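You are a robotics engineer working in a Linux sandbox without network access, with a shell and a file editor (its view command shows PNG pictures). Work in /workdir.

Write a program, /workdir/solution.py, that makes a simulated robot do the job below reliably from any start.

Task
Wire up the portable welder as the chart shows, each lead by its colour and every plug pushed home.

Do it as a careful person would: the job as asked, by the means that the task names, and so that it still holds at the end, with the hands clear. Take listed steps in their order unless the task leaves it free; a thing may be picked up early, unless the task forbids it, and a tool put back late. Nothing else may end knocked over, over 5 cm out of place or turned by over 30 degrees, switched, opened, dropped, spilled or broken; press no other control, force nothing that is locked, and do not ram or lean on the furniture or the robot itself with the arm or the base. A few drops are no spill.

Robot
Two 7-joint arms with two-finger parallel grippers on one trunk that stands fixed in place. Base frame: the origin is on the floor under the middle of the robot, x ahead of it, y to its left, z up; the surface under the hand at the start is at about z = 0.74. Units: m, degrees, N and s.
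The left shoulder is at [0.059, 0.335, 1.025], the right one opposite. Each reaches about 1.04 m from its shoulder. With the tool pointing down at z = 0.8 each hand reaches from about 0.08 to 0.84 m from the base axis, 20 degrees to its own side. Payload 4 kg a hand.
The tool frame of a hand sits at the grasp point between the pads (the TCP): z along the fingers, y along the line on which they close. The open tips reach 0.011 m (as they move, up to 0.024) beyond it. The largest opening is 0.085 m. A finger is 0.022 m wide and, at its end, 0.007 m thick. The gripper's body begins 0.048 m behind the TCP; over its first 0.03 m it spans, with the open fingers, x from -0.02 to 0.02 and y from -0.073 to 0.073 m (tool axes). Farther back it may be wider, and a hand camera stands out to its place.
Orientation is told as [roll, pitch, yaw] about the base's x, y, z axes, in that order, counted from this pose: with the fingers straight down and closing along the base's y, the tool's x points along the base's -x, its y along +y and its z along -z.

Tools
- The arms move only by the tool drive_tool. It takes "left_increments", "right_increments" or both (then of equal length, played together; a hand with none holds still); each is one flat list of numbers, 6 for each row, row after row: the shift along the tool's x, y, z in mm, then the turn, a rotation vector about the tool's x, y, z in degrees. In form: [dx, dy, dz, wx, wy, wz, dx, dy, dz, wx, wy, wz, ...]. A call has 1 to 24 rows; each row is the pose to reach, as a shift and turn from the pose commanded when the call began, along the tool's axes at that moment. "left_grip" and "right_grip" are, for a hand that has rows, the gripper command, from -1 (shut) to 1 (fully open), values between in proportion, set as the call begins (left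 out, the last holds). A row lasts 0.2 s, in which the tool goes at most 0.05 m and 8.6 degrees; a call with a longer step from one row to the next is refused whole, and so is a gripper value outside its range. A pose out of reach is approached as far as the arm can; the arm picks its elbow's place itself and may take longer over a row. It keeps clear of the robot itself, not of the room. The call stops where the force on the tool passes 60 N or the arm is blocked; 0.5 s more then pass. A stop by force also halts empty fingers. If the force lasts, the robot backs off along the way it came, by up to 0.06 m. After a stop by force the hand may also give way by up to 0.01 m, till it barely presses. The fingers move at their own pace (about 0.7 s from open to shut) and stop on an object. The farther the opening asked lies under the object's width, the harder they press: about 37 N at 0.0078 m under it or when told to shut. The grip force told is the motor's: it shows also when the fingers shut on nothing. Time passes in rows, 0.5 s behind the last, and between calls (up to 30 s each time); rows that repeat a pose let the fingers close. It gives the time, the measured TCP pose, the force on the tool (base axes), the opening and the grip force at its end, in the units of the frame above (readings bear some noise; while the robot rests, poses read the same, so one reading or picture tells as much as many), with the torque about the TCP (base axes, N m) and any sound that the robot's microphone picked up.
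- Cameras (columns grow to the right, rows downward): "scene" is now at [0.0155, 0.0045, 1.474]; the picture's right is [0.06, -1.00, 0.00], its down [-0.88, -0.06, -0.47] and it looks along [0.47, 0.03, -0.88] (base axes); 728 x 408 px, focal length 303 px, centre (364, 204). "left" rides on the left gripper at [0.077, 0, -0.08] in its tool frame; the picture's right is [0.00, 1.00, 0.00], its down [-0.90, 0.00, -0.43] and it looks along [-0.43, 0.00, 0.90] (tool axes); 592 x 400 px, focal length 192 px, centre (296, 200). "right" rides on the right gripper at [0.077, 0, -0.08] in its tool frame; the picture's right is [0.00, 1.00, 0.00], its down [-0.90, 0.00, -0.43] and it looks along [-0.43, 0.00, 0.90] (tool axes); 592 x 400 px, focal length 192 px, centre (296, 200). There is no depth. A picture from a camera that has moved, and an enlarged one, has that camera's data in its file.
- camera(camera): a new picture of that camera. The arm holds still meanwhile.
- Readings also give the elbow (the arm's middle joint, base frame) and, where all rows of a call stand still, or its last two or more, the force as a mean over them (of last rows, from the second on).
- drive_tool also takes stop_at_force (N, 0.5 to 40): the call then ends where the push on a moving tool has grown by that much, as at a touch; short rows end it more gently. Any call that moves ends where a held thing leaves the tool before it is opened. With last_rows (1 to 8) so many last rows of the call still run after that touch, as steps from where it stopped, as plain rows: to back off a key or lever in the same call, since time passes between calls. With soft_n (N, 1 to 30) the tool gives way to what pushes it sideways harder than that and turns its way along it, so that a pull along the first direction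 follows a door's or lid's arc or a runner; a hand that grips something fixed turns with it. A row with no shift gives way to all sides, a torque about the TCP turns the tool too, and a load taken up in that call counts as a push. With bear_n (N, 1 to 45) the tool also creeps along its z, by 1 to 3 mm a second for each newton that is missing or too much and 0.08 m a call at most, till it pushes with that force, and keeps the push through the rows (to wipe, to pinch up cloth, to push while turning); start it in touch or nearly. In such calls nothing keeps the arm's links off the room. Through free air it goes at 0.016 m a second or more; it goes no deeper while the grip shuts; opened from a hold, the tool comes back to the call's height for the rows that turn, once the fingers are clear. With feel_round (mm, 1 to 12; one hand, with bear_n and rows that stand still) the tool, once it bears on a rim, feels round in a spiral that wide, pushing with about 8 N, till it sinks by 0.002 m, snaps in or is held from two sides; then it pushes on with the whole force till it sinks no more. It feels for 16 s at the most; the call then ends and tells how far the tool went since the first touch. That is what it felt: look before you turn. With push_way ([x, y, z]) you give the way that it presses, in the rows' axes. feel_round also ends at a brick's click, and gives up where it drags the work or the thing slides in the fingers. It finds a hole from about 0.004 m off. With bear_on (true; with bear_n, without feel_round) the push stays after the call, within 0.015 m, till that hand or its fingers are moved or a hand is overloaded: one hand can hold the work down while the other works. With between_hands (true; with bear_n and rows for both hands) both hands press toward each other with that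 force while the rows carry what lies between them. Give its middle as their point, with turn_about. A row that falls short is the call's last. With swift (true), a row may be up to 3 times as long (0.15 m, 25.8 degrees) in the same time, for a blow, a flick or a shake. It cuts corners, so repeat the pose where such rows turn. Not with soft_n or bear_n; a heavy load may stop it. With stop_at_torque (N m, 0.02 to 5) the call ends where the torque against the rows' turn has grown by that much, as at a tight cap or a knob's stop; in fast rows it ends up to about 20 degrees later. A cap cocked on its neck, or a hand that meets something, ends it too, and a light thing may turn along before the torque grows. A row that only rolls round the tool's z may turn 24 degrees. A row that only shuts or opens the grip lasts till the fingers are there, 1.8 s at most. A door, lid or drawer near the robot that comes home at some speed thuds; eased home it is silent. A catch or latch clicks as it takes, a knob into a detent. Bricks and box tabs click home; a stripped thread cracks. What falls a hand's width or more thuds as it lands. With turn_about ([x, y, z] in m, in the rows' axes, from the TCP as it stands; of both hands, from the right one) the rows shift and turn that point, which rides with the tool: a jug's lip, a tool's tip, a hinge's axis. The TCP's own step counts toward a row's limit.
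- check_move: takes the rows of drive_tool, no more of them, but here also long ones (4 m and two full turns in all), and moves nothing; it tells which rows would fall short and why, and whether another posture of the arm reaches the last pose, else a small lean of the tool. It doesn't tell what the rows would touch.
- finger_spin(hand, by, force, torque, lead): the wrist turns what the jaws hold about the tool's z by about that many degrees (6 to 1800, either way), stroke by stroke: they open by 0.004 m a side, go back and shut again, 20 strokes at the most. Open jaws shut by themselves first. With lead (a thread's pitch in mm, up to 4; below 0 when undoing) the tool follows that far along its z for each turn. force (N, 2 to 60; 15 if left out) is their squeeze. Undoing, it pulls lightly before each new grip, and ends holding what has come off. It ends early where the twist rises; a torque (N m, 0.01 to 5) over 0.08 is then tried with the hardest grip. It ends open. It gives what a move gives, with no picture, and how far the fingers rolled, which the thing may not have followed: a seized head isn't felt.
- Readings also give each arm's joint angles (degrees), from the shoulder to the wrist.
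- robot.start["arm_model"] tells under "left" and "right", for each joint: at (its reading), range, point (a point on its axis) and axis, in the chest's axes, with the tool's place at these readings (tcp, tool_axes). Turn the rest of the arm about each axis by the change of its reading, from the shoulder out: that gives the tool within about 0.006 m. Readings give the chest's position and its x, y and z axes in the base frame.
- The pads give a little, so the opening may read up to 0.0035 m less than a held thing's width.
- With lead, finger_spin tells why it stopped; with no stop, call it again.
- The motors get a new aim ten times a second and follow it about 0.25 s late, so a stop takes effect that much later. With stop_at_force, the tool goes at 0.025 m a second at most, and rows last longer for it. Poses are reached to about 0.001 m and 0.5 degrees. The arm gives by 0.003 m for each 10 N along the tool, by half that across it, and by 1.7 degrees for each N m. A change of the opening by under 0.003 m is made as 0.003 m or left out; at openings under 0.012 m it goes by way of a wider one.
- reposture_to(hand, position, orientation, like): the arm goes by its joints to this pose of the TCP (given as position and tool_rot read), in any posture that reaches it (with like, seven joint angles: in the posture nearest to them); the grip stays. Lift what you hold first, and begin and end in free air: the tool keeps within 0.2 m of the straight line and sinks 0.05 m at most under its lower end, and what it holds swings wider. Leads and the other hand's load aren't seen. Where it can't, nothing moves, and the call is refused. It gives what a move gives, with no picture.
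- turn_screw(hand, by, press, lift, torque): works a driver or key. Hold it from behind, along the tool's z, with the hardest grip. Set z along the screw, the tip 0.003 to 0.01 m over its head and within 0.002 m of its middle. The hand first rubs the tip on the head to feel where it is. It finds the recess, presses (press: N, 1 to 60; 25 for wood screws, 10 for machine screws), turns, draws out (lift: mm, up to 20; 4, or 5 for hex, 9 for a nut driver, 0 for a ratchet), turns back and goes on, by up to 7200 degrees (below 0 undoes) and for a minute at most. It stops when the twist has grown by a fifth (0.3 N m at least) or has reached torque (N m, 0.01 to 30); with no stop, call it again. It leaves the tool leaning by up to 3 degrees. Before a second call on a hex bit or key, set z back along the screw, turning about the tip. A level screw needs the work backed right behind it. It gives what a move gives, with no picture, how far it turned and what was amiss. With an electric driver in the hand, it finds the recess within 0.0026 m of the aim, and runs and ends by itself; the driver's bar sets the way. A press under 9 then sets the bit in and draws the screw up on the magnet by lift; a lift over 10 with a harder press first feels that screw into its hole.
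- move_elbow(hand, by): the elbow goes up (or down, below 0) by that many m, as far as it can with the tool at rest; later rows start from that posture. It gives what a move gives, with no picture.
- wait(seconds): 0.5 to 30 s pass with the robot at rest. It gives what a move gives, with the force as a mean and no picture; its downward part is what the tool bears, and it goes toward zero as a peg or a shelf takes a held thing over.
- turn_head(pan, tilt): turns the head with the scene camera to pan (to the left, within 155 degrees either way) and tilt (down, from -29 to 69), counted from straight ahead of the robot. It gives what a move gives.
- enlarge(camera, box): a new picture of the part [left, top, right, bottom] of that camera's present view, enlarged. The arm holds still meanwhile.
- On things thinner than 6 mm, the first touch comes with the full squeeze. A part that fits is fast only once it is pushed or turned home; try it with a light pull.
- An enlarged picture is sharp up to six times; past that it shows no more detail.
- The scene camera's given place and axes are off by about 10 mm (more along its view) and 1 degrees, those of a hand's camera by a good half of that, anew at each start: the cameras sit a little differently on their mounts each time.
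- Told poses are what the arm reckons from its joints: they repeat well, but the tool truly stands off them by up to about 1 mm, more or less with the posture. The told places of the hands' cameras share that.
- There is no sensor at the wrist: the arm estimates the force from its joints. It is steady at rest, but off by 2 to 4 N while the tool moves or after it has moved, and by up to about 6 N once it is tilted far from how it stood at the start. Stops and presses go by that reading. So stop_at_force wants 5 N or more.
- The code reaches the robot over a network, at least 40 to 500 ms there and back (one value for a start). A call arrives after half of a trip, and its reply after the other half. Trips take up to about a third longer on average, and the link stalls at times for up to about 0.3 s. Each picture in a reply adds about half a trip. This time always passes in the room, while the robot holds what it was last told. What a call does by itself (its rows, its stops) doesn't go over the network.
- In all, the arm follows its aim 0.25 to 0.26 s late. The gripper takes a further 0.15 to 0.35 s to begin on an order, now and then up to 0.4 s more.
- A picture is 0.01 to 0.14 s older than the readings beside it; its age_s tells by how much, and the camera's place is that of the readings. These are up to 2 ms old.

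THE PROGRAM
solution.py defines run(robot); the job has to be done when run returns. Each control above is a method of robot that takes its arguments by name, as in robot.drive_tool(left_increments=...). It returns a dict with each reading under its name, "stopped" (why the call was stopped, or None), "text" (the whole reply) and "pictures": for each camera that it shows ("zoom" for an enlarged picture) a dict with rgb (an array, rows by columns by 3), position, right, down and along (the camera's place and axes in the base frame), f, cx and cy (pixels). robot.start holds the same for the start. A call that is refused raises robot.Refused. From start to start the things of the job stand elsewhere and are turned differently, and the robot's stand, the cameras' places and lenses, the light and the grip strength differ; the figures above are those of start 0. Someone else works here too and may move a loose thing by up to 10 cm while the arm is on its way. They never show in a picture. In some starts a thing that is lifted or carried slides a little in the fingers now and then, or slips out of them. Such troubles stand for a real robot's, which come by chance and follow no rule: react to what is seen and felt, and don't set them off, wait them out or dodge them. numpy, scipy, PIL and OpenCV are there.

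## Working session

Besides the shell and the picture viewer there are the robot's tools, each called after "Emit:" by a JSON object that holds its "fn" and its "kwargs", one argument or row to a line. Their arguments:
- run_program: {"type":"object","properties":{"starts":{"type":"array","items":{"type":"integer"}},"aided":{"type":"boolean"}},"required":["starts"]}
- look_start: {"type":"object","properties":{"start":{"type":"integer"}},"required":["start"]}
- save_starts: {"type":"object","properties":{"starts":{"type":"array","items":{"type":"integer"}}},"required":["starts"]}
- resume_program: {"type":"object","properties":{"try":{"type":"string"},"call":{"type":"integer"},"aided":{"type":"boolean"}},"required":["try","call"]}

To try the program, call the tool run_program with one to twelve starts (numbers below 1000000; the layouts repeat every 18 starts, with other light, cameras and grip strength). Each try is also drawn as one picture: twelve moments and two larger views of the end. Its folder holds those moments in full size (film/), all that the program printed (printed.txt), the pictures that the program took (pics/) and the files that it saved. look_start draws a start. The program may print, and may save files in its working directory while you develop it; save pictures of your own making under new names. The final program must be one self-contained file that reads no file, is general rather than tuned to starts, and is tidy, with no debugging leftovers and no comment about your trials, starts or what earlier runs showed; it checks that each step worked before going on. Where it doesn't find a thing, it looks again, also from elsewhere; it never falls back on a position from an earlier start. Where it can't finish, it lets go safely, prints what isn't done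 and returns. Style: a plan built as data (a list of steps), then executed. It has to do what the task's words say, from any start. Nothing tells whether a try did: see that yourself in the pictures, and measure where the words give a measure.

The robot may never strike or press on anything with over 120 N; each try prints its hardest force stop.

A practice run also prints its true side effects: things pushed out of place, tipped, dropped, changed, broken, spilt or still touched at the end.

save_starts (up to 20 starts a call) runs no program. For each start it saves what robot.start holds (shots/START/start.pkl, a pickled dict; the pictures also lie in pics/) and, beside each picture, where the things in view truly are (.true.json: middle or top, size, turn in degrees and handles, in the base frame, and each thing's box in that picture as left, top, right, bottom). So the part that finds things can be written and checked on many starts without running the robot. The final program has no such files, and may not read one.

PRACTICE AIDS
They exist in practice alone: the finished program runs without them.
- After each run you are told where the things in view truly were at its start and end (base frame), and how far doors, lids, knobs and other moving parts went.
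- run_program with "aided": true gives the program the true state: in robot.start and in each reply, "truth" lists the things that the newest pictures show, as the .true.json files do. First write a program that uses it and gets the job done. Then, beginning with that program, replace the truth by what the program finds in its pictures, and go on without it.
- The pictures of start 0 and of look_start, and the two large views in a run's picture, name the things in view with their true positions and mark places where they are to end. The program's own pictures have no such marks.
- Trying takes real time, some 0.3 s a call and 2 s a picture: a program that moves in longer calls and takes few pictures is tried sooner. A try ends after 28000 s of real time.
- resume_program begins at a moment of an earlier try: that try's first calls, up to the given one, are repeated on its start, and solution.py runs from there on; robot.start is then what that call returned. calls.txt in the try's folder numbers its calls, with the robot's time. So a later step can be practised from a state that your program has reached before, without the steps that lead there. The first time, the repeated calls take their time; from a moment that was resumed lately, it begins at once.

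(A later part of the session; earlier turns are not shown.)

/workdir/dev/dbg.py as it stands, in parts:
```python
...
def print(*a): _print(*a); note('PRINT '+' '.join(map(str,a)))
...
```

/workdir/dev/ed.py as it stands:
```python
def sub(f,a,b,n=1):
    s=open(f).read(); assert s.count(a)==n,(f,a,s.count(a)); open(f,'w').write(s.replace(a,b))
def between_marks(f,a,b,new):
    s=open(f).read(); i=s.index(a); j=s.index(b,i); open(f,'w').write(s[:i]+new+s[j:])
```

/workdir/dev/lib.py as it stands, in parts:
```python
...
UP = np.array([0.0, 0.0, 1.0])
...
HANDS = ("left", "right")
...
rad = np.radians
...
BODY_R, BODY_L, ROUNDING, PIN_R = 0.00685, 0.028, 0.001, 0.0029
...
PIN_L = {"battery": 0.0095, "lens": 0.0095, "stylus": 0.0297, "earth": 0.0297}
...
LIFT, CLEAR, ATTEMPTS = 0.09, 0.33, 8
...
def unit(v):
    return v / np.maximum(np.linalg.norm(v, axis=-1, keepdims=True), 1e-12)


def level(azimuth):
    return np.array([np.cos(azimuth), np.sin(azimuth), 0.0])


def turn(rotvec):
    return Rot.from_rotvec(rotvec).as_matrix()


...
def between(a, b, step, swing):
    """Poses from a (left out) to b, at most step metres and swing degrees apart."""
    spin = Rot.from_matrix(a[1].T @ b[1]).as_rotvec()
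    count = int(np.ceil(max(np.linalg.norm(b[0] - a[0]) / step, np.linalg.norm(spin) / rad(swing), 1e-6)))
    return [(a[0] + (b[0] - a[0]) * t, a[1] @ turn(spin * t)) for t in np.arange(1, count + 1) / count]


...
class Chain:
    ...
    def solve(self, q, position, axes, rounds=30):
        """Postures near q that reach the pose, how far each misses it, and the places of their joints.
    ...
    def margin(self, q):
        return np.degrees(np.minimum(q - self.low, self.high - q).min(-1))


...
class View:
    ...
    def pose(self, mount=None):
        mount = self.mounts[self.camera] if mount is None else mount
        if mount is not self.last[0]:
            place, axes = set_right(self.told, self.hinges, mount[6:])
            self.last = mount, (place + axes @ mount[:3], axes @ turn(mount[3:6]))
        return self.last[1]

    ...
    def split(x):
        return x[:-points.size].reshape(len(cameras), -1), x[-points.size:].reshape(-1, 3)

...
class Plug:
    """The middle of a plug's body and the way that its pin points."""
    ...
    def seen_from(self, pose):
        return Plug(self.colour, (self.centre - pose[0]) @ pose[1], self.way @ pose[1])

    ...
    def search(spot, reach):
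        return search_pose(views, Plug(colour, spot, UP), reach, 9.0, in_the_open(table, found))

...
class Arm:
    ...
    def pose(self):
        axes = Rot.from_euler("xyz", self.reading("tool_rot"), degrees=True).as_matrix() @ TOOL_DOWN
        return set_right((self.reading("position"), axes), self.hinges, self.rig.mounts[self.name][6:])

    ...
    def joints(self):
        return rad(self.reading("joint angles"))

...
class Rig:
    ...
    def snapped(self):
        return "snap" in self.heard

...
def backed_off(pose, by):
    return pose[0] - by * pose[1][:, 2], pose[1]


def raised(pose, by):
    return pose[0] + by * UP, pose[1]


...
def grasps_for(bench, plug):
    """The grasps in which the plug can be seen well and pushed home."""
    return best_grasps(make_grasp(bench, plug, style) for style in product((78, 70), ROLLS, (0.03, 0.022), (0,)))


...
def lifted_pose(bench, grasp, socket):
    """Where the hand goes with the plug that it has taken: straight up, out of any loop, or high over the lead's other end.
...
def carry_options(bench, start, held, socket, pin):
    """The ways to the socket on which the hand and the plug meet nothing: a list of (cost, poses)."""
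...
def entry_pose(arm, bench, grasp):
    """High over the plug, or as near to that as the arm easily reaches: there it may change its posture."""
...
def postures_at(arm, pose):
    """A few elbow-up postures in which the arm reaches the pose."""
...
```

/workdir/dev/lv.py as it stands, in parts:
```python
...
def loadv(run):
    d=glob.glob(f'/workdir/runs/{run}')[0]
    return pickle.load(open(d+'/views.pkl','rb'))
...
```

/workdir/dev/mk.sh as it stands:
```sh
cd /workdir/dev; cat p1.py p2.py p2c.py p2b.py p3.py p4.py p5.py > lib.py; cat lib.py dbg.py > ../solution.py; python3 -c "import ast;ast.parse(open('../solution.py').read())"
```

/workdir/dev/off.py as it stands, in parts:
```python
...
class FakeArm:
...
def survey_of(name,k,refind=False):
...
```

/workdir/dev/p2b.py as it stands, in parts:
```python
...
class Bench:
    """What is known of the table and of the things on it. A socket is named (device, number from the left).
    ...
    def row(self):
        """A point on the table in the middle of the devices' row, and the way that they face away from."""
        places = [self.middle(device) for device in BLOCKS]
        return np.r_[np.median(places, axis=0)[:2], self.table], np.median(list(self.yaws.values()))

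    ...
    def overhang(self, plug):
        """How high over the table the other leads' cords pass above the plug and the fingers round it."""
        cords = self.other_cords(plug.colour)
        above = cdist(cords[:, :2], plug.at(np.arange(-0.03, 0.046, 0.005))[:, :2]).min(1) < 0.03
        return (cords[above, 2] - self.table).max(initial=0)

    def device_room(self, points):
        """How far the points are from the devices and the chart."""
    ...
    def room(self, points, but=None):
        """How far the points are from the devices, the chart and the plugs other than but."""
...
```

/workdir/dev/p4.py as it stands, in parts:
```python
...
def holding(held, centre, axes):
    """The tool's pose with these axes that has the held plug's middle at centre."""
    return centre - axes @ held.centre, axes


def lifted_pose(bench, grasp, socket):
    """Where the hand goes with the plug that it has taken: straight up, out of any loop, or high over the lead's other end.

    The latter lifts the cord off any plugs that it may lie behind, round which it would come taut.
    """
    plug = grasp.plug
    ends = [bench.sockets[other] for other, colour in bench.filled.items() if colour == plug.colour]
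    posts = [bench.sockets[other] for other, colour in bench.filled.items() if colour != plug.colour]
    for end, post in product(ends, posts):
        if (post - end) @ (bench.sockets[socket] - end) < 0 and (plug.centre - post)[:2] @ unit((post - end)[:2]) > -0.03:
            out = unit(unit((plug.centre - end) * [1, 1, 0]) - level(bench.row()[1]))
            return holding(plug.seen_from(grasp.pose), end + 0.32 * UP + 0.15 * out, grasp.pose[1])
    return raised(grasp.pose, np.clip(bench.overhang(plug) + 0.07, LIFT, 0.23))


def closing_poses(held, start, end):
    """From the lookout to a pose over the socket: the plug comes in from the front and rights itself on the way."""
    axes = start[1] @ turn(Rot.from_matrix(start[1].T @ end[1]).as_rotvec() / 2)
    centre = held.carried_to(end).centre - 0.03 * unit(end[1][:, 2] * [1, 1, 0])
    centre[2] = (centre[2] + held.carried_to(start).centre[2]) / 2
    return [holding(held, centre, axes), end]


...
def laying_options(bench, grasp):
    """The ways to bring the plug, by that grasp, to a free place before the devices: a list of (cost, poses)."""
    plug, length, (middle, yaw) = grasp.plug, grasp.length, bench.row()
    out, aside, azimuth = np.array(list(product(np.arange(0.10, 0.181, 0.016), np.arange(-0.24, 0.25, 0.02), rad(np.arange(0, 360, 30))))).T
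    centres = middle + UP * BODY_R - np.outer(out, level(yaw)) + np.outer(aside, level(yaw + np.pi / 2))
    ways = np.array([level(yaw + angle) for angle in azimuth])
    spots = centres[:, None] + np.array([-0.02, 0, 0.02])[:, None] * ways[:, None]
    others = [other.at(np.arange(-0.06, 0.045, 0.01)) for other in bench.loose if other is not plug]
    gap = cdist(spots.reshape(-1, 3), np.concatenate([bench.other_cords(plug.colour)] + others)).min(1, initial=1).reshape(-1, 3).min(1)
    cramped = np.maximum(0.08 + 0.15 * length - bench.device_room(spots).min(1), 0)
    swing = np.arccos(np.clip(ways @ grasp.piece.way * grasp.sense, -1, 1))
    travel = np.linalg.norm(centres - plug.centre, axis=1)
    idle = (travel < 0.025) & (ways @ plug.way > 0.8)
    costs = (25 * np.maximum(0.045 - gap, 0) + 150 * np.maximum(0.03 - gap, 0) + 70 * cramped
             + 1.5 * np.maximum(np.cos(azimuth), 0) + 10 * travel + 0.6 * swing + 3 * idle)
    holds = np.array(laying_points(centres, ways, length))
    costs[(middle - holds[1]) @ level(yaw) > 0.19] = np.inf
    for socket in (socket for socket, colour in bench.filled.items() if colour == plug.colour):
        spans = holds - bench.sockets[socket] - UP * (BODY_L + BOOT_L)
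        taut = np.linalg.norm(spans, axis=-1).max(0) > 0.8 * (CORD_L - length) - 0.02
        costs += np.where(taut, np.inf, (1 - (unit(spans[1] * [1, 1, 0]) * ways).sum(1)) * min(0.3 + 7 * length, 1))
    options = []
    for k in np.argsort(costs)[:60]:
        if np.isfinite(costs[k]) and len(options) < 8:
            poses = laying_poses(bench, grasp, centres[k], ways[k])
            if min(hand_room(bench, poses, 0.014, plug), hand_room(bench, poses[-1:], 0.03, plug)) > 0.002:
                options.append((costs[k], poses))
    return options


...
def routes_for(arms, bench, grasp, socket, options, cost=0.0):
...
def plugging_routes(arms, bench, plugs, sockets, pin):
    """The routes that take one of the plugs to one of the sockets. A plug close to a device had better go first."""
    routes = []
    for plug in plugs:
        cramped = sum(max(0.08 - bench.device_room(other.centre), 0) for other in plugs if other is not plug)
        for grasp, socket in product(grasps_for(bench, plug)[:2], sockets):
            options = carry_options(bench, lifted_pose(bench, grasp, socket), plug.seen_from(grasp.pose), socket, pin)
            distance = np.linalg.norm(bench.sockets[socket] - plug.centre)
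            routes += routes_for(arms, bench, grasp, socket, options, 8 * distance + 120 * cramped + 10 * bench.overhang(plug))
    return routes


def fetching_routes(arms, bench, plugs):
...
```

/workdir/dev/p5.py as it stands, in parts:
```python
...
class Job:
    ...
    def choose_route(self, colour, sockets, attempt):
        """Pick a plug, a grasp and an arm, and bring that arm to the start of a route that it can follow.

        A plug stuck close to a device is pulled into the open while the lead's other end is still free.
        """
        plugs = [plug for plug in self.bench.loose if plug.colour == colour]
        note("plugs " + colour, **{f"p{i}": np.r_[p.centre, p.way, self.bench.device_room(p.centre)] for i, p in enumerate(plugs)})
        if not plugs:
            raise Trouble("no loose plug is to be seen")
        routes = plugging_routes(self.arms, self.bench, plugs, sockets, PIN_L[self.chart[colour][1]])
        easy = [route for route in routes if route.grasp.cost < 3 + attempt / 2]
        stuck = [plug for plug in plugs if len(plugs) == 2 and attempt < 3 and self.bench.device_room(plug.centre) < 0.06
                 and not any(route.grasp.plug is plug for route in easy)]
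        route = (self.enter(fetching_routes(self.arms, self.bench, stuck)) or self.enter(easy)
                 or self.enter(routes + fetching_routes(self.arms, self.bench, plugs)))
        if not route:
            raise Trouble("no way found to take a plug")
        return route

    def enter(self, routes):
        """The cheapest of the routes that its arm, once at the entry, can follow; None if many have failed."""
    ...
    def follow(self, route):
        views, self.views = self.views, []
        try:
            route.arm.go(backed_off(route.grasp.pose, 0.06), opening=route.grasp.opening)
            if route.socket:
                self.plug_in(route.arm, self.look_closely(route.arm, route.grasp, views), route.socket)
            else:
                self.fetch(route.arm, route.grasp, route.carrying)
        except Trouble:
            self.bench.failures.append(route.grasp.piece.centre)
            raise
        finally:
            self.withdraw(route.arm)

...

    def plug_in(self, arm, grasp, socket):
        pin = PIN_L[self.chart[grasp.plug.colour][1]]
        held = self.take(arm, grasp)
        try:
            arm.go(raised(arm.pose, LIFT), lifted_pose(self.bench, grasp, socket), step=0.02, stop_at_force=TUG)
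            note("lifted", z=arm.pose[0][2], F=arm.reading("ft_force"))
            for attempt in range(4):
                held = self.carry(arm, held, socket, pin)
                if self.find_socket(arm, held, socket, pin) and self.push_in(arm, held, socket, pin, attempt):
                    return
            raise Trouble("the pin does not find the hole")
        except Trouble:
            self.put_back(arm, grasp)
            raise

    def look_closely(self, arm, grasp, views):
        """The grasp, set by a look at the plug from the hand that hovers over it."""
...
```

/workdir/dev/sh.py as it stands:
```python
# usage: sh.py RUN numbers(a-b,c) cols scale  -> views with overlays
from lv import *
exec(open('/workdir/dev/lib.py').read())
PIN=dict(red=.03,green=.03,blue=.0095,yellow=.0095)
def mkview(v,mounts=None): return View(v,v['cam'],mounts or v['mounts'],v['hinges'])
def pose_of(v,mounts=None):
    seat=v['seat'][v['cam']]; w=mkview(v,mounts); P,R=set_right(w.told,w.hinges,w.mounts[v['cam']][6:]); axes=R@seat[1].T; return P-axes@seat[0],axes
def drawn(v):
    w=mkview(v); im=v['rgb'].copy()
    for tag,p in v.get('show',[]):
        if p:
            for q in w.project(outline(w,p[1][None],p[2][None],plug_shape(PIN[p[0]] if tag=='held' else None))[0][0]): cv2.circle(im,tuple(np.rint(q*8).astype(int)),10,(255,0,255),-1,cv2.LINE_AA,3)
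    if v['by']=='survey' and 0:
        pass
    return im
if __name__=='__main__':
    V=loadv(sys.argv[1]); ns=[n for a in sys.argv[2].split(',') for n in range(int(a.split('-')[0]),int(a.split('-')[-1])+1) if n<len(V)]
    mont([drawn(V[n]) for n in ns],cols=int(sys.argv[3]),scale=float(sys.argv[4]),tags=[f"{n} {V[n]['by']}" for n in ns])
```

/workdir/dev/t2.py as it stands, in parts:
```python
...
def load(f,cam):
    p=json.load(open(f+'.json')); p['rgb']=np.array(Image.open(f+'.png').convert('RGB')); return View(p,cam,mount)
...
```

```bash
cd /workdir/dev; cat > d214.py <<'E'
from off import *
def why(arm,bench,q,route):
    q=q[None]; other=arm.shoulder[:2]*[1,-1]
    for step,(p,a) in enumerate(route):
        last,(q,miss,joints)=q,arm.chain.solve(q,p[None],a[None],rounds=4)
        limbs = np.concatenate([np.linspace(joints[:, a], joints[:, b], 4, axis=1) for a, b in ((2, 3), (3, 5), (5, 6))], 1)
        gaps = [np.linalg.norm(limbs[..., :2], axis=-1) - 0.08, bench.room(limbs) - 0.06, limbs[..., 2] - bench.table - 0.06,
                np.linalg.norm(limbs[..., :2] - other, axis=-1) - 0.12]
        g=np.min(gaps,axis=(1,2)); m=arm.chain.margin(q)[0]
        if miss[0]>0.003 or m<3 or g.min()<0: return step,round(miss[0],3),round(m),g.argmin() if g.min()<0 else None,tuple(np.degrees(q[0]).round().astype(int))
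    return None
views,b,arms,n=survey_of('069_start214',5)
p=[p for p in b.loose if p.colour=='blue'][0]
g=grasps_for(b,p)[0]
for name,lp in (('high',lifted_pose(b,g,('lens',0))),('low',raised(g.pose,LIFT))):
    opts=carry_options(b,lp,p.seen_from(g.pose),('lens',0),PIN_L['lens'])
    lifting=between(g.pose,opts[0][1][0],0.12,90)[:-1]
    for arm in arms:
        entry=entry_pose(arm,b,g); picking=between(entry,backed_off(g.pose,0.06),0.15,90)+[g.pose]+lifting
        print(name,arm.name,'picking',len(picking),'total',len(picking)+len(opts[0][1]))
        for q in postures_at(arm,entry):
            res=[why(arm,b,q,picking+o) for c,o in opts]
            ok=sum(r is None for r in res); best=max((r for r in res if r),key=lambda r:r[0],default=None)
            print('   ',np.degrees(q).round().astype(int),'ok',ok,'best',best)
print(np.degrees(arms[0].chain.limits).round() if hasattr(arms[0].chain,'limits') else vars(arms[0].chain).keys())
E
python3 d214.py
```

```text
high left picking 6 total 24
    [ 16  46 -70  59  43  98 -76] ok 0 best (6, np.float64(0.0), 0, None, (np.int64(5), np.int64(43), np.int64(-76), np.int64(48), np.int64(33), np.int64(117), np.int64(-67)))
    [ 22  39 -47  59  27  92 -67] ok 0 best (21, np.float64(0.041), 0, None, (np.int64(27), np.int64(55), np.int64(-22), np.int64(143), np.int64(125), np.int64(86), np.int64(-175)))
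    [ 38  32  -9  60   5  88 -52] ok 0 best (21, np.float64(0.089), 0, None, (np.int64(39), np.int64(52), np.int64(-5), np.int64(143), np.int64(127), np.int64(75), np.int64(-175)))
    [ 49  32  12  61  -6  88 -45] ok 0 best (21, np.float64(0.097), 0, None, (np.int64(71), np.int64(53), np.int64(30), np.int64(133), np.int64(109), np.int64(41), np.int64(-175)))
    [ 62  34  39  61 -21  90 -35] ok 0 best (6, np.float64(0.0), 3, None, (np.int64(47), np.int64(31), np.int64(36), np.int64(51), np.int64(-24), np.int64(114), np.int64(-27)))
    [ 70  40  60  62 -34  95 -26] ok 0 best (6, np.float64(0.007), 0, None, (np.int64(54), np.int64(34), np.int64(57), np.int64(51), np.int64(-33), np.int64(117), np.int64(-20)))
high right picking 6 total 24
    [  1  47 -83  70  47  99 -66] ok 0 best (6, np.float64(0.13), 0, None, (np.int64(46), np.int64(55), np.int64(-63), np.int64(2), np.int64(56), np.int64(117), np.int64(-40)))
    [  7  34 -56  70  28  89 -52] ok 0 best (6, np.float64(0.126), 0, None, (np.int64(44), np.int64(55), np.int64(-43), np.int64(2), np.int64(34), np.int64(117), np.int64(-42)))
    [ 15  29 -38  71  18  85 -45] ok 0 best (6, np.float64(0.125), 0, None, (np.int64(43), np.int64(54), np.int64(-31), np.int64(2), np.int64(21), np.int64(117), np.int64(-42)))
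    [ 29  26 -13  71   6  84 -35] ok 0 best (6, np.float64(0.125), 0, None, (np.int64(42), np.int64(54), np.int64(-12), np.int64(2), np.int64(2), np.int64(117), np.int64(-43)))
    [ 41  25   8  72  -3  83 -28] ok 0 best (6, np.float64(0.128), 0, None, (np.int64(42), np.int64(53), np.int64(4), np.int64(2), np.int64(-14), np.int64(117), np.int64(-43)))
    [ 57  27  34  73 -14  85 -19] ok 0 best (6, np.float64(0.133), 0, None, (np.int64(42), np.int64(53), np.int64(24), np.int64(2), np.int64(-34), np.int64(117), np.int64(-43)))
    [ 68  31  56  73 -25  88 -10] ok 0 best (6, np.float64(0.138), 0, None, (np.int64(42), np.int64(52), np.int64(38), np.int64(2), np.int64(-48), np.int64(117), np.int64(-42)))
low left picking 3 total 21
    [ 16  46 -70  59  43  98 -76] ok 0 best (18, np.float64(0.015), 0, None, (np.int64(20), np.int64(58), np.int64(-31), np.int64(142), np.int64(124), np.int64(93), np.int64(-175)))
    [ 22  39 -47  59  27  92 -67] ok 0 best (18, np.float64(0.06), 0, None, (np.int64(32), np.int64(53), np.int64(-15), np.int64(143), np.int64(125), np.int64(82), np.int64(-175)))
    [ 38  32  -9  60   5  88 -52] ok 0 best (18, np.float64(0.0), 1, None, (np.int64(72), np.int64(59), np.int64(40), np.int64(144), np.int64(-33), np.int64(-48), np.int64(-41)))
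    [ 49  32  12  61  -6  88 -45] ok 0 best (18, np.float64(0.0), 1, None, (np.int64(72), np.int64(59), np.int64(40), np.int64(144), np.int64(-33), np.int64(-48), np.int64(-41)))
    [ 62  34  39  61 -21  90 -35] ok 0 best (18, np.float64(0.0), 1, None, (np.int64(72), np.int64(59), np.int64(39), np.int64(144), np.int64(-34), np.int64(-49), np.int64(-40)))
    [ 70  40  60  62 -34  95 -26] ok 0 best (18, np.float64(0.0), 1, None, (np.int64(70), np.int64(58), np.int64(38), np.int64(144), np.int64(-35), np.int64(-50), np.int64(-39)))
low right picking 3 total 21
    [  1  47 -83  70  47  99 -66] ok 8 best (20, np.float64(0.0), 2, None, (np.int64(73), np.int64(102), np.int64(-22), np.int64(4), np.int64(99), np.int64(94), np.int64(-107)))
    [  7  34 -56  70  28  89 -52] ok 8 best (20, np.float64(0.0), 3, None, (np.int64(74), np.int64(101), np.int64(2), np.int64(5), np.int64(75), np.int64(93), np.int64(-107)))
    [ 15  29 -38  71  18  85 -45] ok 8 best (19, np.float64(0.0), 3, None, (np.int64(68), np.int64(66), np.int64(5), np.int64(98), np.int64(137), np.int64(63), np.int64(-172)))
    [ 29  26 -13  71   6  84 -35] ok 10 best (17, np.float64(0.032), 0, None, (np.int64(72), np.int64(87), np.int64(25), np.int64(2), np.int64(22), np.int64(107), np.int64(-100)))
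    [ 41  25   8  72  -3  83 -28] ok 10 best (17, np.float64(0.026), 0, None, (np.int64(72), np.int64(87), np.int64(40), np.int64(2), np.int64(7), np.int64(107), np.int64(-100)))
    [ 57  27  34  73 -14  85 -19] ok 9 best (17, np.float64(0.011), 47, None, (np.int64(80), np.int64(48), np.int64(26), np.int64(98), np.int64(71), np.int64(20), np.int64(-119)))
    [ 68  31  56  73 -25  88 -10] ok 9 best (17, np.float64(0.011), 47, None, (np.int64(80), np.int64(48), np.int64(26), np.int64(98), np.int64(71), np.int64(20), np.int64(-119)))
dict_keys(['at', 'low', 'high', 'points', 'axes', 'tcp', 'tool'])
```

```bash
cd /workdir/dev; sed -n 300,556p p5.py
```

```text
    def carry(self, arm, held, socket, pin):
        """Bring the lifted plug, pin down, to a lookout beside the socket. Gives its pose in the fingers."""
        held = self.look_in_hand(arm, held, pin)
        options = carry_options(self.bench, arm.pose, held, socket, pin)
        strains = strain(arm, self.bench, np.tile(arm.joints, (len(options), 1)), [o[1] for o in options]) if options else []
        for _, poses in sorted(((min(more, 9) + cost, poses) for more, (cost, poses) in zip(strains, options)), key=lambda o: o[0]):
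            if arm.can_go(*poses[1:]):
                arm.go(*poses[1:-3], step=0.025, stop_at_force=TUG)
                note("carried", q=np.degrees(arm.joints), F=arm.reading("ft_force"))
                return self.look_in_hand(arm, held, pin)
        raise Trouble("the arm can't bring the plug to its socket")

    def find_socket(self, arm, held, socket, pin):
        """Sight the socket from the lookout, and again between the fingers from above it: the two lines cross in it.

        Gives False if its device turns out to stand somewhere else.
        """
        known = self.bench.sockets[socket]
        view = self.rig.look(arm.name, known, 900)
        found = ring_centre(view, known)
        note("socket", off=None if found is None else 1000 * (found - known), show=(view, None))
        if found is not None and np.linalg.norm(found - known) < 0.004:
            self.bench.sockets[socket] = found
        else:
            views = [self.rig.look(camera, known, 700 if camera == "scene" else 330) for camera in self.rig.mounts]
            if find_again(views + [view], self.bench, socket[0]):
                note("moved " + socket[0], by=1000 * (self.bench.sockets[socket] - known))
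                return False
        arm.go(*closing_poses(held, arm.pose, self.over_socket(arm, held, socket, pin + 0.018)), step=0.015)
        above = self.rig.look(arm.name, self.bench.sockets[socket], 900)
        pixel = view.project(self.bench.sockets[socket])
        for height in known[2] + np.array([0, 0.002, -0.002, 0.004, -0.004]):
            hole = ring_centre(above, view.at_height(pixel, height), (HOLE,))
            if hole is not None:
                place, miss = nearest_point([view.ray(pixel), above.ray(above.project(hole))])
                note("hole", off=1000 * (place - known), miss=1000 * miss, show=(above, None))
                height = np.clip(place[2], known[2] - 0.0015, known[2] + 0.0015) if miss < 0.0006 else known[2]
                self.bench.sockets[socket] = above.at_height(above.project(hole), height)
                break
        else:  #dev
            note("nohole", show=(above, None))
        return True

    def over_socket(self, arm, held, socket, height):
        """The pose in which the plug stands upright with its body that high over the socket."""
        axes = turn(upright(arm.pose[1] @ held.way)) @ arm.pose[1]
        return holding(held, self.bench.sockets[socket] + UP * (BODY_L / 2 + height), axes)

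    def line_up(self, arm, held, socket, pin):
        """Bring the pin's tip just over the hole. Gives the plug's pose in the fingers."""
        for _ in range(3):
            held = self.look_in_hand(arm, held, pin)
            before = held.carried_to(arm.pose)
            arm.go(self.over_socket(arm, held, socket, pin + 0.004), step=0.006)
            if np.linalg.norm((before.at(BODY_L / 2 + pin) - self.bench.sockets[socket])[:2]) < 0.004 and before.way[2] < -0.997:
                break
        return held

    def press(self, arm, tip, force, **options):
        """Bear straight down, yielding about the pin's tip (in the tool frame)."""
        before = arm.pose  #dev
        arm.move(push_way=(-UP @ arm.pose[1]).tolist(), turn_about=tip.tolist(), bear_n=force, **options)
        note("press", n=force, heard=self.rig.heard.split(), went=1000 * (arm.pose[0] - before[0]), F=arm.reading("ft_force"), st=(self.rig.state["stopped"] or "")[28:70])

    def press_firmly(self, arm, tip, force):
        """Press, and ease off again so that the hand is left where it has got to. Gives how far it sprang back."""
        light = 2 + float(np.clip(arm.reading("ft_force")[2], 0, 6))
        self.press(arm, tip, force, soft_n=3, rest=12)
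        lowest = arm.pose[0][2]
        self.press(arm, tip, light, soft_n=3, rest=6)
        return arm.pose[0][2] - lowest

    def press_straight(self, arm, socket, force, held=None):
        """Push down step by step until the plug snaps in or the force is reached, and ease off again.

        The arm gives under the load and so creeps outward, which would tip the plug: each step makes up for that.
        With held, the first steps also bring that plug's middle exactly over the socket.
        """
        place, free, given = self.bench.sockets[socket], arm.reading("ft_force"), [0.0]
        inward = -CREEP * unit((unit(place - arm.shoulder) + arm.pose[1][:, 2]) * [1, 1, 0])
        for step in range(20):
            push, height = arm.reading("ft_force") - free, arm.pose[0][2]
            if self.rig.snapped or push[2] > force:
                break
            if held and step < 2:
                aside = 0.6 * (place - held.carried_to(arm.pose).centre)
            else:
                aside = given[-1] * inward + 0.0002 * unit(push * [1, 1, 0]) * max(np.linalg.norm(push[:2]) - 3, 0)
            arm.shift(np.r_[aside[:2], -PUSH_STEP])
            given.append(PUSH_STEP - height + arm.pose[0][2])
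            note("step", z=1000 * (arm.pose[0][2] - height), F=arm.reading("ft_force") - free)
        note("straight", steps=step, given=1000 * sum(given), F=push, heard=self.rig.heard.split())
        arm.shift(0.8 * sum(given) * (UP - inward))

    def push_in(self, arm, held, socket, pin, attempt):
        """Push the plug home and let it go. Gives False, with the plug lifted clear, if it has to be tried again.

        A short pin goes in best by a straight push; feeling round for the hole may tip it.
        """
        held, long = self.line_up(arm, held, socket, pin), pin > BODY_L
        tip, self.rig.heard = held.at(BODY_L / 2 + pin), ""
        if long or attempt % 2:
            self.press(arm, tip, PUSH, feel_round=4)
        at_once = self.rig.snapped or not long
        if long and not self.rig.snapped:
            self.press_firmly(arm, tip, PUSH)
        elif not self.rig.snapped:
            self.press_straight(arm, socket, PUSH, None if attempt % 2 else held)
        if not self.rig.snapped:
            with suppress(Trouble):
                held = self.look_in_hand(arm, held, pin)
            plug = held.carried_to(arm.pose)
            depth = self.bench.sockets[socket][2] - plug.at(BODY_L / 2 + pin)[2]
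            note("no snap", depth=1000 * depth, lean=np.degrees(np.arccos(-plug.way[2])))
            if depth < 0.003 or (not long and (attempt < 2 or plug.way[2] > -np.cos(rad(4)))):
                if arm.shift(0.045 * UP, step=0.01, stop_at_force=2 * TUG):
                    raise Trouble("the plug is stuck part way in")
                return False
        self.bench.filled[socket] = held.colour
        self.bench.unheard.add(socket)
        axes = arm.pose[1]
        self.press_shoulder(arm, socket, [-PAD_HALF, 0, PAD_END] - 0.005 * unit(axes[:, 2] * [1, 1, 0]) @ axes, PUSH + 8)
        if not at_once:
            self.bench.doubtful.add(socket)
        arm.move(backed_off(arm.pose, 0.04), step=0.015)
        return True

    def press_shoulder(self, arm, socket, spot, force):
        """Shut the pads on the boot, at that spot of the tool frame, and push on the back of the plug's body.

        The plug is home if it has snapped and does not spring back. The fingers then open just a little,
        as they might drag the cord that arches over them.
        """
        bench, place, sprang = self.bench, self.bench.sockets[socket], np.inf
        pin = PIN_L[self.chart[bench.filled[socket]][1]]
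        for proud in (0.005, 0.011, 0.018, 0.026):
            arm.move(opening=0.024)
            axes = arm.pose[1]
            arm.settle((place + UP * (BODY_L + proud) - axes @ spot, axes), step=0.01)
            arm.move(opening=0.0)
            note("boot", proud=1000 * proud, width=1000 * arm.reading("gripper_width"))
            if arm.reading("gripper_width") < 0.0095:
                if pin < BODY_L and socket in bench.unheard and not self.rig.snapped:
                    self.press_straight(arm, socket, force)
                sprang = self.press_firmly(arm, (place - UP * pin - arm.pose[0]) @ arm.pose[1], force)
                note("seated", top=1000 * ((arm.pose[0] + arm.pose[1] @ spot)[2] - place[2] - BODY_L), sprang=1000 * sprang, width=1000 * arm.reading("gripper_width"))
                break
        arm.move(opening=0.016 if np.isfinite(sprang) else 0.024)
        if self.rig.snapped:
            bench.unheard.discard(socket)
        (bench.doubtful.add if socket in bench.unheard or sprang > 0.0015 else bench.doubtful.discard)(socket)

    # -- making sure

    def make_fast(self, socket):
        """If the plug may not be home, sweep away any cord caught under it and press it down from above."""
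        swept = np.zeros(len(BEARINGS))
        for attempt in range(4):
            if not self.views:
                self.survey()
            if socket not in self.bench.filled or socket not in self.bench.doubtful:
                return
            if attempt < 3:
                route = self.enter(sweeping_routes(self.arms, self.bench, socket, 10 * (swept - self.look_for_cord(socket))))
                if not route:
                    break
                way = route.carrying[0][0] - route.grasp.pose[0]
                swept += 0.5 * np.maximum(np.cos(BEARINGS - np.arctan2(way[1], way[0])), 0)
                self.sweep_and_press(route, PUSH + 8 + 5 * attempt)
        raise Trouble(f"the plug in the {socket[0]}'s socket does not stay down")

    def look_for_cord(self, socket):
        """For each of the BEARINGS, how clearly close pictures show a cord under that side of the plug."""
        place = self.bench.sockets[socket]
        views, self.views = [self.rig.look(camera, place, 2000) for camera in self.rig.mounts], []
        arm = self.rig.arms["left" if place[1] > 0 else "right"]
        for pose in ((place + [-0.10, 0.05 * arm.side, 0.24], tool_axes(0)), (place + [-0.03, 0.0, 0.22], tool_axes(0))):
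            if arm.can_go(pose):
                arm.move(pose)
                views.append(self.rig.look(arm.name, place, 1100))
        scores = caught_cord(views, place)
        note("cord", best=np.degrees(BEARINGS[scores.argmax()]), scores=scores.round(1), show=(views[-1], None))
        return scores

    def sweep_and_press(self, route, force):
        arm, start, self.rig.heard = route.arm, route.grasp.pose, ""
        try:
            arm.go(raised(start, 0.08), opening=route.grasp.opening)
            arm.move(start, step=0.005, stop_at_force=14)
            note("down", short=1000 * (arm.pose[0] - start[0]), F=arm.reading("ft_force"))
            arm.move(route.carrying[0], step=0.003, stop_at_force=14)
            note("swept", short=1000 * (arm.pose[0] - route.carrying[0][0]), F=arm.reading("ft_force"), peek=arm)
            arm.shift(0.02 * UP, step=0.01)
            self.press_shoulder(arm, route.socket, np.array([0, 0, PAD_END]), force)
            self.bench.pressed_again.add(route.socket)
        finally:
            self.withdraw(arm)

    # -- letting go

    def put_back(self, arm, grasp):
        """Lay a plug that is still in the fingers down where it was taken."""
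        if arm.holds_plug:
            arm.shift(UP * np.clip(self.bench.table + 0.16 - arm.pose[0][2], 0, 0.06))
            arm.move(raised(grasp.pose, LIFT), step=0.025)
            arm.move(raised(grasp.pose, 0.03))
            arm.move(raised(grasp.pose, 0.001), step=0.004, stop_at_force=8)
        arm.move(opening=0.03)

    def withdraw(self, arm):
        """Take the empty hand up, out from among the cords; first back, where the trunk leaves room for that."""
        for back, tipped in product((0.02, 0.0), (0.5, 1.0, 0.0)):
            position, axes = backed_off(arm.pose, back)
            poses = (position, axes), (np.r_[position[:2], self.bench.table + CLEAR], turn(tipped * upright(axes[:, 2])) @ axes)
            if arm.pose[0][2] < self.bench.table + CLEAR - 0.04 and (arm.can_go(*poses) or not back):
                arm.move(*poses, step=0.025)

    def left_undone(self):
        if not self.chart:
            return ["no lead is connected"]
        return [f"the {colour} plug {'may not be home' if socket in self.bench.filled else 'is not'} in the {socket[0]}'s socket"
                for colour in self.chart for socket in self.sockets_of(colour)
                if socket not in self.bench.filled or socket in self.bench.doubtful]


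# ---------------------------------------------------------------- the plan

PREPARATION = [("clear_the_view",), ("measure_bench",), ("read_chart",), ("survey",)]


def wiring_plan(job):
    order = job.lead_order()
    return [("connect", colour) for colour in order] + [("make_fast", socket) for colour in order for socket in job.sockets_of(colour)]


def perform(job, step, tries=1):
    """Carry out one step: the name of a method of the job, and its arguments. Tells whether it worked."""
    for _ in range(tries):
        try:
            getattr(job, step[0])(*step[1:])
            return True
        except Trouble as trouble:
            print(f"{step[0]}: {trouble}")
    return False


def run(robot):
    job = Job(robot)
    if all(perform(job, step, tries=3) for step in PREPARATION):
        plan = wiring_plan(job)
        for _ in range(2):
            if job.left_undone():
                for step in plan:
                    perform(job, step)
    for arm in job.arms:
        perform(job, ("park", arm))
    print("Not done: " + "; ".join(job.left_undone()) if job.left_undone() else "Done: all plugs are home.")
```

```bash
cd /workdir/dev; cat p3.py; grep -n "def overhang" -A14 p2b.py
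```

```text
# ---------------------------------------------------------------- the robot

class Arm:
    """One arm's readings and moves. A pose is a pair: the TCP's position and the tool's axes."""

    def __init__(self, rig, name):
        self.rig, self.name, self.side = rig, name, SIDE[name]
        start = rig.robot.start
        self.chain = Chain(start["arm_model"][name], np.array(start["chest position"]))
        self.shoulder = self.chain.points[1]
        (place, camera_axes), (position, axes) = View(start["pictures"][name], name, rig.mounts).told, self.pose
        self.seat = axes.T @ (place - position), axes.T @ camera_axes

    def reading(self, name):
        return np.array(self.rig.state[f"{self.name}_{name}"])

    @property
    def pose(self):
        axes = Rot.from_euler("xyz", self.reading("tool_rot"), degrees=True).as_matrix() @ TOOL_DOWN
        return set_right((self.reading("position"), axes), self.hinges, self.rig.mounts[self.name][6:])

    @property
    def hinges(self):
        return np.array(self.chain.forward(self.joints[None])[2:])[:, 0]

    @property
    def joints(self):
        return rad(self.reading("joint angles"))

    @property
    def holds_plug(self):
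        return 0.0105 < self.reading("gripper_width") < 0.016

    def pose_in(self, view):
        """The tool's pose at the moment of a picture of its own camera."""
        place, axes = set_right(view.told, view.hinges, self.rig.mounts[self.name][6:])
        return place - axes @ self.seat[1].T @ self.seat[0], axes @ self.seat[1].T

    def rows(self, base, poses):
        rows = [np.r_[1000 * base[1].T @ (p - base[0]), Rot.from_matrix(base[1].T @ axes).as_rotvec(degrees=True)]
                for p, axes in poses]
        return {f"{self.name}_increments": np.ravel(rows).tolist()}

    def move(self, *waypoints, opening=None, step=0.04, swing=8.0, rest=2, **options):
        """Go through the waypoints in straight lines. Gives why the robot stopped, or None."""
        poses = [self.pose]
        for waypoint in waypoints:
            poses += between(poses[-1], waypoint, step, swing)
        poses += poses[-1:] * rest
        if opening is not None:
            options[f"{self.name}_grip"] = float(np.clip(2 * opening / 0.085 - 1, -1, 1))
        for first in range(1, len(poses), 24):
            stopped = self.rig.call("drive_tool", **self.rows(poses[first - 1], poses[first:first + 24]), **options)
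            if stopped:
                return stopped
        return None

    def shift(self, by, **options):
        position, axes = self.pose
        return self.move((position + by, axes), **options)

    def go(self, *waypoints, **options):
        """A move through free air, which has to arrive."""
        stopped = self.move(*waypoints, **options)
        if stopped or not self.is_at(waypoints[-1]):
            raise Trouble(f"the {self.name} hand did not get where it was sent: {stopped or 'it fell short'}")

    def settle(self, pose, **options):
        """Move to the pose, and make up for it if the hand stops more than a millimetre or so off."""
        if not self.move(pose, **options) and not self.is_at(pose, 0.0015):
            self.move(pose, **options)

    def is_at(self, pose, within=0.006):
        position, axes = self.pose
        return np.linalg.norm(position - pose[0]) < within and Rot.from_matrix(axes.T @ pose[1]).magnitude() < rad(3)

    def can_go(self, *waypoints):
        poses = [self.pose]
        for waypoint in waypoints:
            poses += between(poses[-1], waypoint, 1.0, 60.0)
        try:
            return "fall short" not in self.rig.robot.check_move(**self.rows(poses[0], poses[1:]))["text"]
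        except self.rig.robot.Refused:
            return False

    def reposture(self, pose, like):
        """Go to the pose by the joints, in the posture nearest to like. Tells whether it got there."""
        orientation = Rot.from_matrix(pose[1] @ TOOL_DOWN).as_euler("xyz", degrees=True)
        try:
            self.rig.call("reposture_to", hand=self.name, position=pose[0].tolist(), orientation=orientation.tolist(),
                          like=np.degrees(like).tolist())
        except Trouble:
            return False
        return self.is_at(pose)


class Rig:
    """The robot as a whole: its newest readings, its arms and its cameras."""

    def __init__(self, robot):
        self.robot, self.state, self.heard = robot, robot.start, ""
        self.mounts = {camera: 0 * MOUNT_SPREAD for camera in ("scene",) + HANDS}
        self.scene = robot.start["pictures"]["scene"]
        self.arms = {name: Arm(self, name) for name in HANDS}

    def call(self, tool, **arguments):
        try:
            self.state = getattr(self.robot, tool)(**arguments)
        except self.robot.Refused as refusal:
            raise Trouble(f"{tool} was refused: {refusal}") from refusal
        self.heard += " " + str(self.state.get("heard", ""))
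        return self.state["stopped"]

    @property
    def snapped(self):
        return "snap" in self.heard

    def turn_head(self, pan, tilt):
        self.call("turn_head", pan=pan, tilt=tilt)
        self.scene = self.robot.camera(camera="scene")["pictures"]["scene"]

    def look(self, camera, point, focal):
        """A new picture round the point, enlarged to about that focal length in pixels."""
        whole = View(self.scene if camera == "scene" else self.robot.start["pictures"][camera], camera, self.mounts)
        hinges = whole.hinges
        if camera != "scene":
            arm = self.arms[camera]
            (position, axes), hinges = arm.pose, arm.hinges
            whole.told = position + axes @ arm.seat[0], axes @ arm.seat[1]
        size = np.array(whole.rgb.shape[1::-1], float)
        half = size / 2 / np.clip(focal / whole.f, 1.05, 6.0)
        middle = np.clip(whole.project(np.asarray(point)), half, size - half)
        box = np.round(np.r_[middle - half, middle + half]).astype(int).tolist()
        return View(self.robot.enlarge(camera=camera, box=box)["pictures"]["zoom"], camera, self.mounts, hinges)
118:    def overhang(self, plug):
119-        """How high over the table the other leads' cords pass above the plug and the fingers round it."""
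120-        cords = self.other_cords(plug.colour)
121-        above = cdist(cords[:, :2], plug.at(np.arange(-0.03, 0.046, 0.005))[:, :2]).min(1) < 0.03
122-        return (cords[above, 2] - self.table).max(initial=0)
123-
124-    def device_room(self, points):
125-        """How far the points are from the devices and the chart."""
126-        room = np.full(points.shape[:-1], np.inf)
127-        for device, blocks in BLOCKS.items():
128-            local = (points - np.r_[self.middle(device)[:2], self.table]) @ turn(UP * self.yaws[device])
129-            for front, back, right, left, height in blocks:
130-                out = np.maximum([front, right, -height] - local, local - [back, left, height])
131-                room = np.minimum(room, np.linalg.norm(np.maximum(out, 0), axis=-1) + np.minimum(out.max(-1), 0))
132-        return room
```

```bash
cd /workdir/dev; mkdir -p old11; cp p*.py old11/; grep -n "class Bench" -A24 p2b.py; cat ed.py | head -30; cat sh.py | head -40
```

```text
92:class Bench:
93-    """What is known of the table and of the things on it. A socket is named (device, number from the left).
94-
95-    Of the filled sockets, the plugs in the doubtful ones may not be home, and those in the unheard ones have not snapped.
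96-    """
97-
98-    def __init__(self, table, sockets, yaws):
99-        self.table, self.sockets, self.yaws = table, sockets, yaws
100-        self.filled, self.loose, self.cords = {}, [], {}
101-        self.failures, self.pinches = [], []
102-        self.doubtful, self.unheard, self.pressed_again = set(), set(), set()
103-
104-    def middle(self, device):
105-        return np.mean([place for (name, _), place in self.sockets.items() if name == device], axis=0)
106-
107-    def row(self):
108-        """A point on the table in the middle of the devices' row, and the way that they face away from."""
109-        places = [self.middle(device) for device in BLOCKS]
110-        return np.r_[np.median(places, axis=0)[:2], self.table], np.median(list(self.yaws.values()))
111-
112-    def seated(self, socket, colour):
113-        return Plug(colour, self.sockets[socket] + UP * BODY_L / 2, -UP)
114-
115-    def other_cords(self, colour):
116-        return finely(cord for other, cords in self.cords.items() if other != colour for cord in cords)
def sub(f,a,b,n=1):
    s=open(f).read(); assert s.count(a)==n,(f,a,s.count(a)); open(f,'w').write(s.replace(a,b))
def between_marks(f,a,b,new):
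    s=open(f).read(); i=s.index(a); j=s.index(b,i); open(f,'w').write(s[:i]+new+s[j:])
# usage: sh.py RUN numbers(a-b,c) cols scale  -> views with overlays
from lv import *
exec(open('/workdir/dev/lib.py').read())
PIN=dict(red=.03,green=.03,blue=.0095,yellow=.0095)
def mkview(v,mounts=None): return View(v,v['cam'],mounts or v['mounts'],v['hinges'])
def pose_of(v,mounts=None):
    seat=v['seat'][v['cam']]; w=mkview(v,mounts); P,R=set_right(w.told,w.hinges,w.mounts[v['cam']][6:]); axes=R@seat[1].T; return P-axes@seat[0],axes
def drawn(v):
    w=mkview(v); im=v['rgb'].copy()
    for tag,p in v.get('show',[]):
        if p:
            for q in w.project(outline(w,p[1][None],p[2][None],plug_shape(PIN[p[0]] if tag=='held' else None))[0][0]): cv2.circle(im,tuple(np.rint(q*8).astype(int)),10,(255,0,255),-1,cv2.LINE_AA,3)
    if v['by']=='survey' and 0:
        pass
    return im
if __name__=='__main__':
    V=loadv(sys.argv[1]); ns=[n for a in sys.argv[2].split(',') for n in range(int(a.split('-')[0]),int(a.split('-')[-1])+1) if n<len(V)]
    mont([drawn(V[n]) for n in ns],cols=int(sys.argv[3]),scale=float(sys.argv[4]),tags=[f"{n} {V[n]['by']}" for n in ns])
```

```bash
cd /workdir/dev; cat > e1.py <<'E'
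from ed import *
between_marks('p4.py','def lifted_pose(bench','def closing_poses','''def lifted_poses(bench, grasp, socket):
    """Where the hand may go with the plug that it has taken: a list of (cost, pose).

    It goes straight up, out of any loop. If the cord may lie behind other plugs, round which it would come taut,
    the hand had better go high over the lead's other end, tipped forward if it reaches there no other way.
    """
    plug, straight = grasp.plug, raised(grasp.pose, np.clip(bench.overhang(grasp.plug) + 0.07, LIFT, 0.23))
    ends = [bench.sockets[other] for other, colour in bench.filled.items() if colour == plug.colour]
    posts = [bench.sockets[other] for other, colour in bench.filled.items() if colour != plug.colour]
    for end, post in product(ends, posts):
        if (post - end) @ (bench.sockets[socket] - end) < 0 and (plug.centre - post)[:2] @ unit((post - end)[:2]) > -0.03:
            high = end + 0.32 * UP + 0.15 * unit(unit((plug.centre - end) * [1, 1, 0]) - level(bench.row()[1]))
            return [(tipped / 45, holding(plug.seen_from(grasp.pose), high, turn(rad([0, -tipped, 0])) @ grasp.pose[1]))
                    for tipped in (0, 45)] + [(5.0, straight)]
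    return [(0.0, straight)]


''')
sub('p4.py','''            options = carry_options(bench, lifted_pose(bench, grasp, socket), plug.seen_from(grasp.pose), socket, pin)
            distance = np.linalg.norm(bench.sockets[socket] - plug.centre)
            routes += routes_for(arms, bench, grasp, socket, options, 8 * distance + 120 * cramped + 10 * bench.overhang(plug))
''','''            cost = 8 * np.linalg.norm(bench.sockets[socket] - plug.centre) + 120 * cramped + 10 * bench.overhang(plug)
            for more, lifted in lifted_poses(bench, grasp, socket):
                options = carry_options(bench, lifted, plug.seen_from(grasp.pose), socket, pin)
                routes += routes_for(arms, bench, grasp, socket, options, cost + more)
''')
sub('p4.py','''    idle = (travel < 0.025) & (ways @ plug.way > 0.8)
''','''    idle = (travel < 0.025) & (ways @ plug.way > 0.8)
    for end in (end for end in bench.dead_ends if end.colour == plug.colour):
        idle |= (np.linalg.norm(centres - end.centre, axis=1) < 0.1) & (ways @ end.way > 0.6)
''')
sub('p2b.py','''        self.failures, self.pinches = [], []
''','''        self.failures, self.pinches, self.dead_ends = [], [], []
''')
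sub('p2b.py','''those in the unheard ones have not snapped.
''','''those in the unheard ones have not snapped.
    The dead ends are plugs as they once lay, easy to grasp but with no easy route to a socket.
''')
sub('p5.py','''        route = (self.enter(fetching_routes(self.arms, self.bench, stuck)) or self.enter(easy)
                 or self.enter(routes + fetching_routes(self.arms, self.bench, plugs)))
''','''        route = self.enter(fetching_routes(self.arms, self.bench, stuck)) or self.enter(easy)
        if not route:
            self.bench.dead_ends += [plug for plug in plugs if any(grasp.cost < 3 for grasp in grasps_for(self.bench, plug))]
            route = self.enter(routes + fetching_routes(self.arms, self.bench, plugs))
''')
sub('p5.py','''                self.plug_in(route.arm, self.look_closely(route.arm, route.grasp, views), route.socket)
''','''                self.plug_in(route.arm, self.look_closely(route.arm, route.grasp, views), route.carrying[0], route.socket)
''')
sub('p5.py','def plug_in(self, arm, grasp, socket):','def plug_in(self, arm, grasp, lifted, socket):')
sub('p5.py','lifted_pose(self.bench, grasp, socket), step=0.02','lifted, step=0.02')
E
python3 e1.py; sh mk.sh; grep -n "lifted_pose\b" *.py | grep -v "^lib\|^final\|^old" | head
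cat > cov.py <<'E'
# coverage of plugging routes: random free plug poses, other end seated, other leads partly in
from off import *
import glob,os,random
seed=int(sys.argv[1]); N=int(sys.argv[2]); rng=np.random.default_rng(seed)
runs={}
for d in sorted(glob.glob('../runs/06[09]_start*')): runs[int(d.split('start')[1])%18]=os.path.basename(d)
chart={'blue':(0,'lens'),'yellow':(1,'battery'),'green':(2,'earth'),'red':(3,'stylus')}
B={}
def bench_of(l):
    if l not in B:
        V=loadv(runs[l]); v=[v for v in V if v['by']=='survey'][0]; b0=v['bench']
        st=pickle.load(open(f"../shots/{l}/start.pkl",'rb')); B[l]=(b0,[FakeArm(st,h) for h in HANDS])
    b0,arms=B[l]; return Bench(b0['table'],dict(b0['sockets']),dict(b0['yaws'])),arms
out=[]
for n in range(N):
    l=int(rng.choice(list(runs))); b,arms=bench_of(l); colour=rng.choice(list(chart)); socks=[('welder',chart[colour][0]),(chart[colour][1],0)]
    if rng.random()<0.25: socks=socks[::-1]
    for c in chart:
        b.cords[c]=[]
        if c!=colour and rng.random()<0.6: b.filled[('welder',chart[c][0])]=c; b.filled[(chart[c][1],0)]=c
    b.filled[socks[0]]=colour
    mid,yaw=b.row()
    while True:
        c=mid+UP*BODY_R-rng.uniform(0.10,0.2)*level(yaw)+rng.uniform(-0.25,0.25)*level(yaw+np.pi/2)
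        if np.linalg.norm(c-b.sockets[socks[0]])<0.3 and b.device_room(c)>0.07: break
    az=rng.uniform(-np.pi,np.pi); p=Plug(colour,c,level(az)); b.loose=[p]
    t=time.time(); rs=plugging_routes(arms,b,[p],[socks[1]],PIN_L[chart[colour][1]]); g=grasps_for(b,p)
    best=min(rs,key=lambda r:r.cost,default=None)
    kind=None
    if best:
        lp=lifted_poses(b,best.grasp,socks[1]); kind=[i for i,(m,q) in enumerate(lp) if np.allclose(q[0],best.carrying[0][0]) and np.allclose(q[1],best.carrying[0][1])][0],len(lp)
    out.append((l,colour,socks[1],c.round(3),round(np.degrees(az)),round(g[0].cost,1) if g else None,len(rs),round(best.cost-8*np.linalg.norm(b.sockets[socks[1]]-c),1) if best else None,best.arm.name if best else None,kind,round(time.time()-t,1)))
    print(*out[-1],flush=True)
E
(OMP_NUM_THREADS=1 timeout 500 python3 cov.py 1 400 > cov1.txt &  OMP_NUM_THREADS=1 timeout 500 python3 cov.py 2 400 > cov2.txt; wait); cat cov1.txt cov2.txt | wc -l; cat cov1.txt cov2.txt | grep " 0 None" | head -40;  cat cov1.txt cov2.txt | grep -o "([0-9], [0-9]) " | sort | uniq -c
```

```text
d214.py:15:for name,lp in (('high',lifted_pose(b,g,('lens',0))),('low',raised(g.pose,LIFT))):
e1.py:2:between_marks('p4.py','def lifted_pose(bench','def closing_poses','''def lifted_poses(bench, grasp, socket):
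e1.py:20:sub('p4.py','''            options = carry_options(bench, lifted_pose(bench, grasp, socket), plug.seen_from(grasp.pose), socket, pin)
e1.py:51:sub('p5.py','lifted_pose(self.bench, grasp, socket), step=0.02','lifted, step=0.02')
t47.py:5:    st=lifted_pose(b,g,socket); print(st[0])
t47.py:13:    st=raised(lifted_pose(b,g,socket),hz)
800
17 red ('stylus', 0) [0.276 0.064 0.746] 88 0.0 0 None None None 0.2
17 red ('stylus', 0) [0.31  0.084 0.746] 155 0.0 0 None None None 0.1
17 red ('welder', 3) [0.324 0.268 0.746] 78 0.0 0 None None None 0.1
14 red ('stylus', 0) [ 0.384 -0.287  0.747] -172 0.0 0 None None None 0.6
14 red ('welder', 3) [0.39  0.007 0.747] 165 None 0 None None None 0.0
17 red ('stylus', 0) [0.275 0.093 0.746] -113 0.0 0 None None None 0.1
17 red ('welder', 3) [ 0.3   -0.067  0.746] 165 0.0 0 None None None 0.2
17 red ('stylus', 0) [ 0.272 -0.09   0.746] -13 0.0 0 None None None 0.1
    560 (0, 1) 
    203 (0, 3) 
     28 (1, 3) 
      1 (2, 3) 
```

```bash
cd /workdir/dev; cat cov1.txt cov2.txt | grep "^17 red" | head -30; echo; python3 - <<'E'
import re,numpy as np
L=[l for f in ('cov1.txt','cov2.txt') for l in open(f)]
rows=[]
for l in L:
    m=re.search(r'\] (-?\d+) (\S+) (\d+) (\S+) (\S+)',l)
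    if m.group(4)!='None': rows.append((float(m.group(4))-float(m.group(2)),l.strip()))
rows.sort(reverse=True); print(np.percentile([r[0] for r in rows],[50,90,99]))
for r in rows[:12]: print(r[1])
E
```

```text
17 red ('stylus', 0) [0.276 0.064 0.746] 88 0.0 0 None None None 0.2
17 red ('stylus', 0) [0.31  0.084 0.746] 155 0.0 0 None None None 0.1
17 red ('welder', 3) [0.324 0.268 0.746] 78 0.0 0 None None None 0.1
17 red ('stylus', 0) [0.275 0.093 0.746] -113 0.0 0 None None None 0.1
17 red ('welder', 3) [ 0.3   -0.067  0.746] 165 0.0 0 None None None 0.2
17 red ('stylus', 0) [ 0.272 -0.09   0.746] -13 0.0 0 None None None 0.1

[0.7 1.6 2.7]
6 red ('stylus', 0) [0.289 0.18  0.746] -41 0.0 4 7.0 right (2, 3) 1.4
2 red ('stylus', 0) [0.339 0.222 0.746] -21 0.0 35 4.0 right (0, 3) 1.8
15 red ('stylus', 0) [0.302 0.122 0.746] -54 0.0 10 3.3 left (0, 3) 2.2
17 blue ('lens', 0) [0.242 0.286 0.746] -100 0.0 3 3.1 right (0, 1) 0.5
11 red ('stylus', 0) [0.286 0.143 0.747] -77 0.0 16 3.0 right (0, 3) 2.4
6 yellow ('battery', 0) [ 0.314 -0.205  0.746] 80 0.0 60 2.7 left (0, 3) 2.6
5 blue ('lens', 0) [ 0.318 -0.087  0.747] 27 0.0 54 2.7 right (0, 3) 1.6
11 red ('stylus', 0) [0.247 0.081 0.747] -50 0.0 23 2.7 right (0, 3) 1.9
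0 yellow ('battery', 0) [ 0.35  -0.225  0.746] 48 0.0 46 2.7 left (0, 1) 0.8
7 yellow ('battery', 0) [ 0.295 -0.179  0.746] 88 0.0 38 2.6 left (0, 3) 2.1
7 blue ('lens', 0) [0.287 0.207 0.746] 43 0.0 45 2.6 right (0, 1) 0.7
7 blue ('lens', 0) [ 0.339 -0.012  0.746] 50 0.0 68 2.6 right (0, 3) 2.1
```

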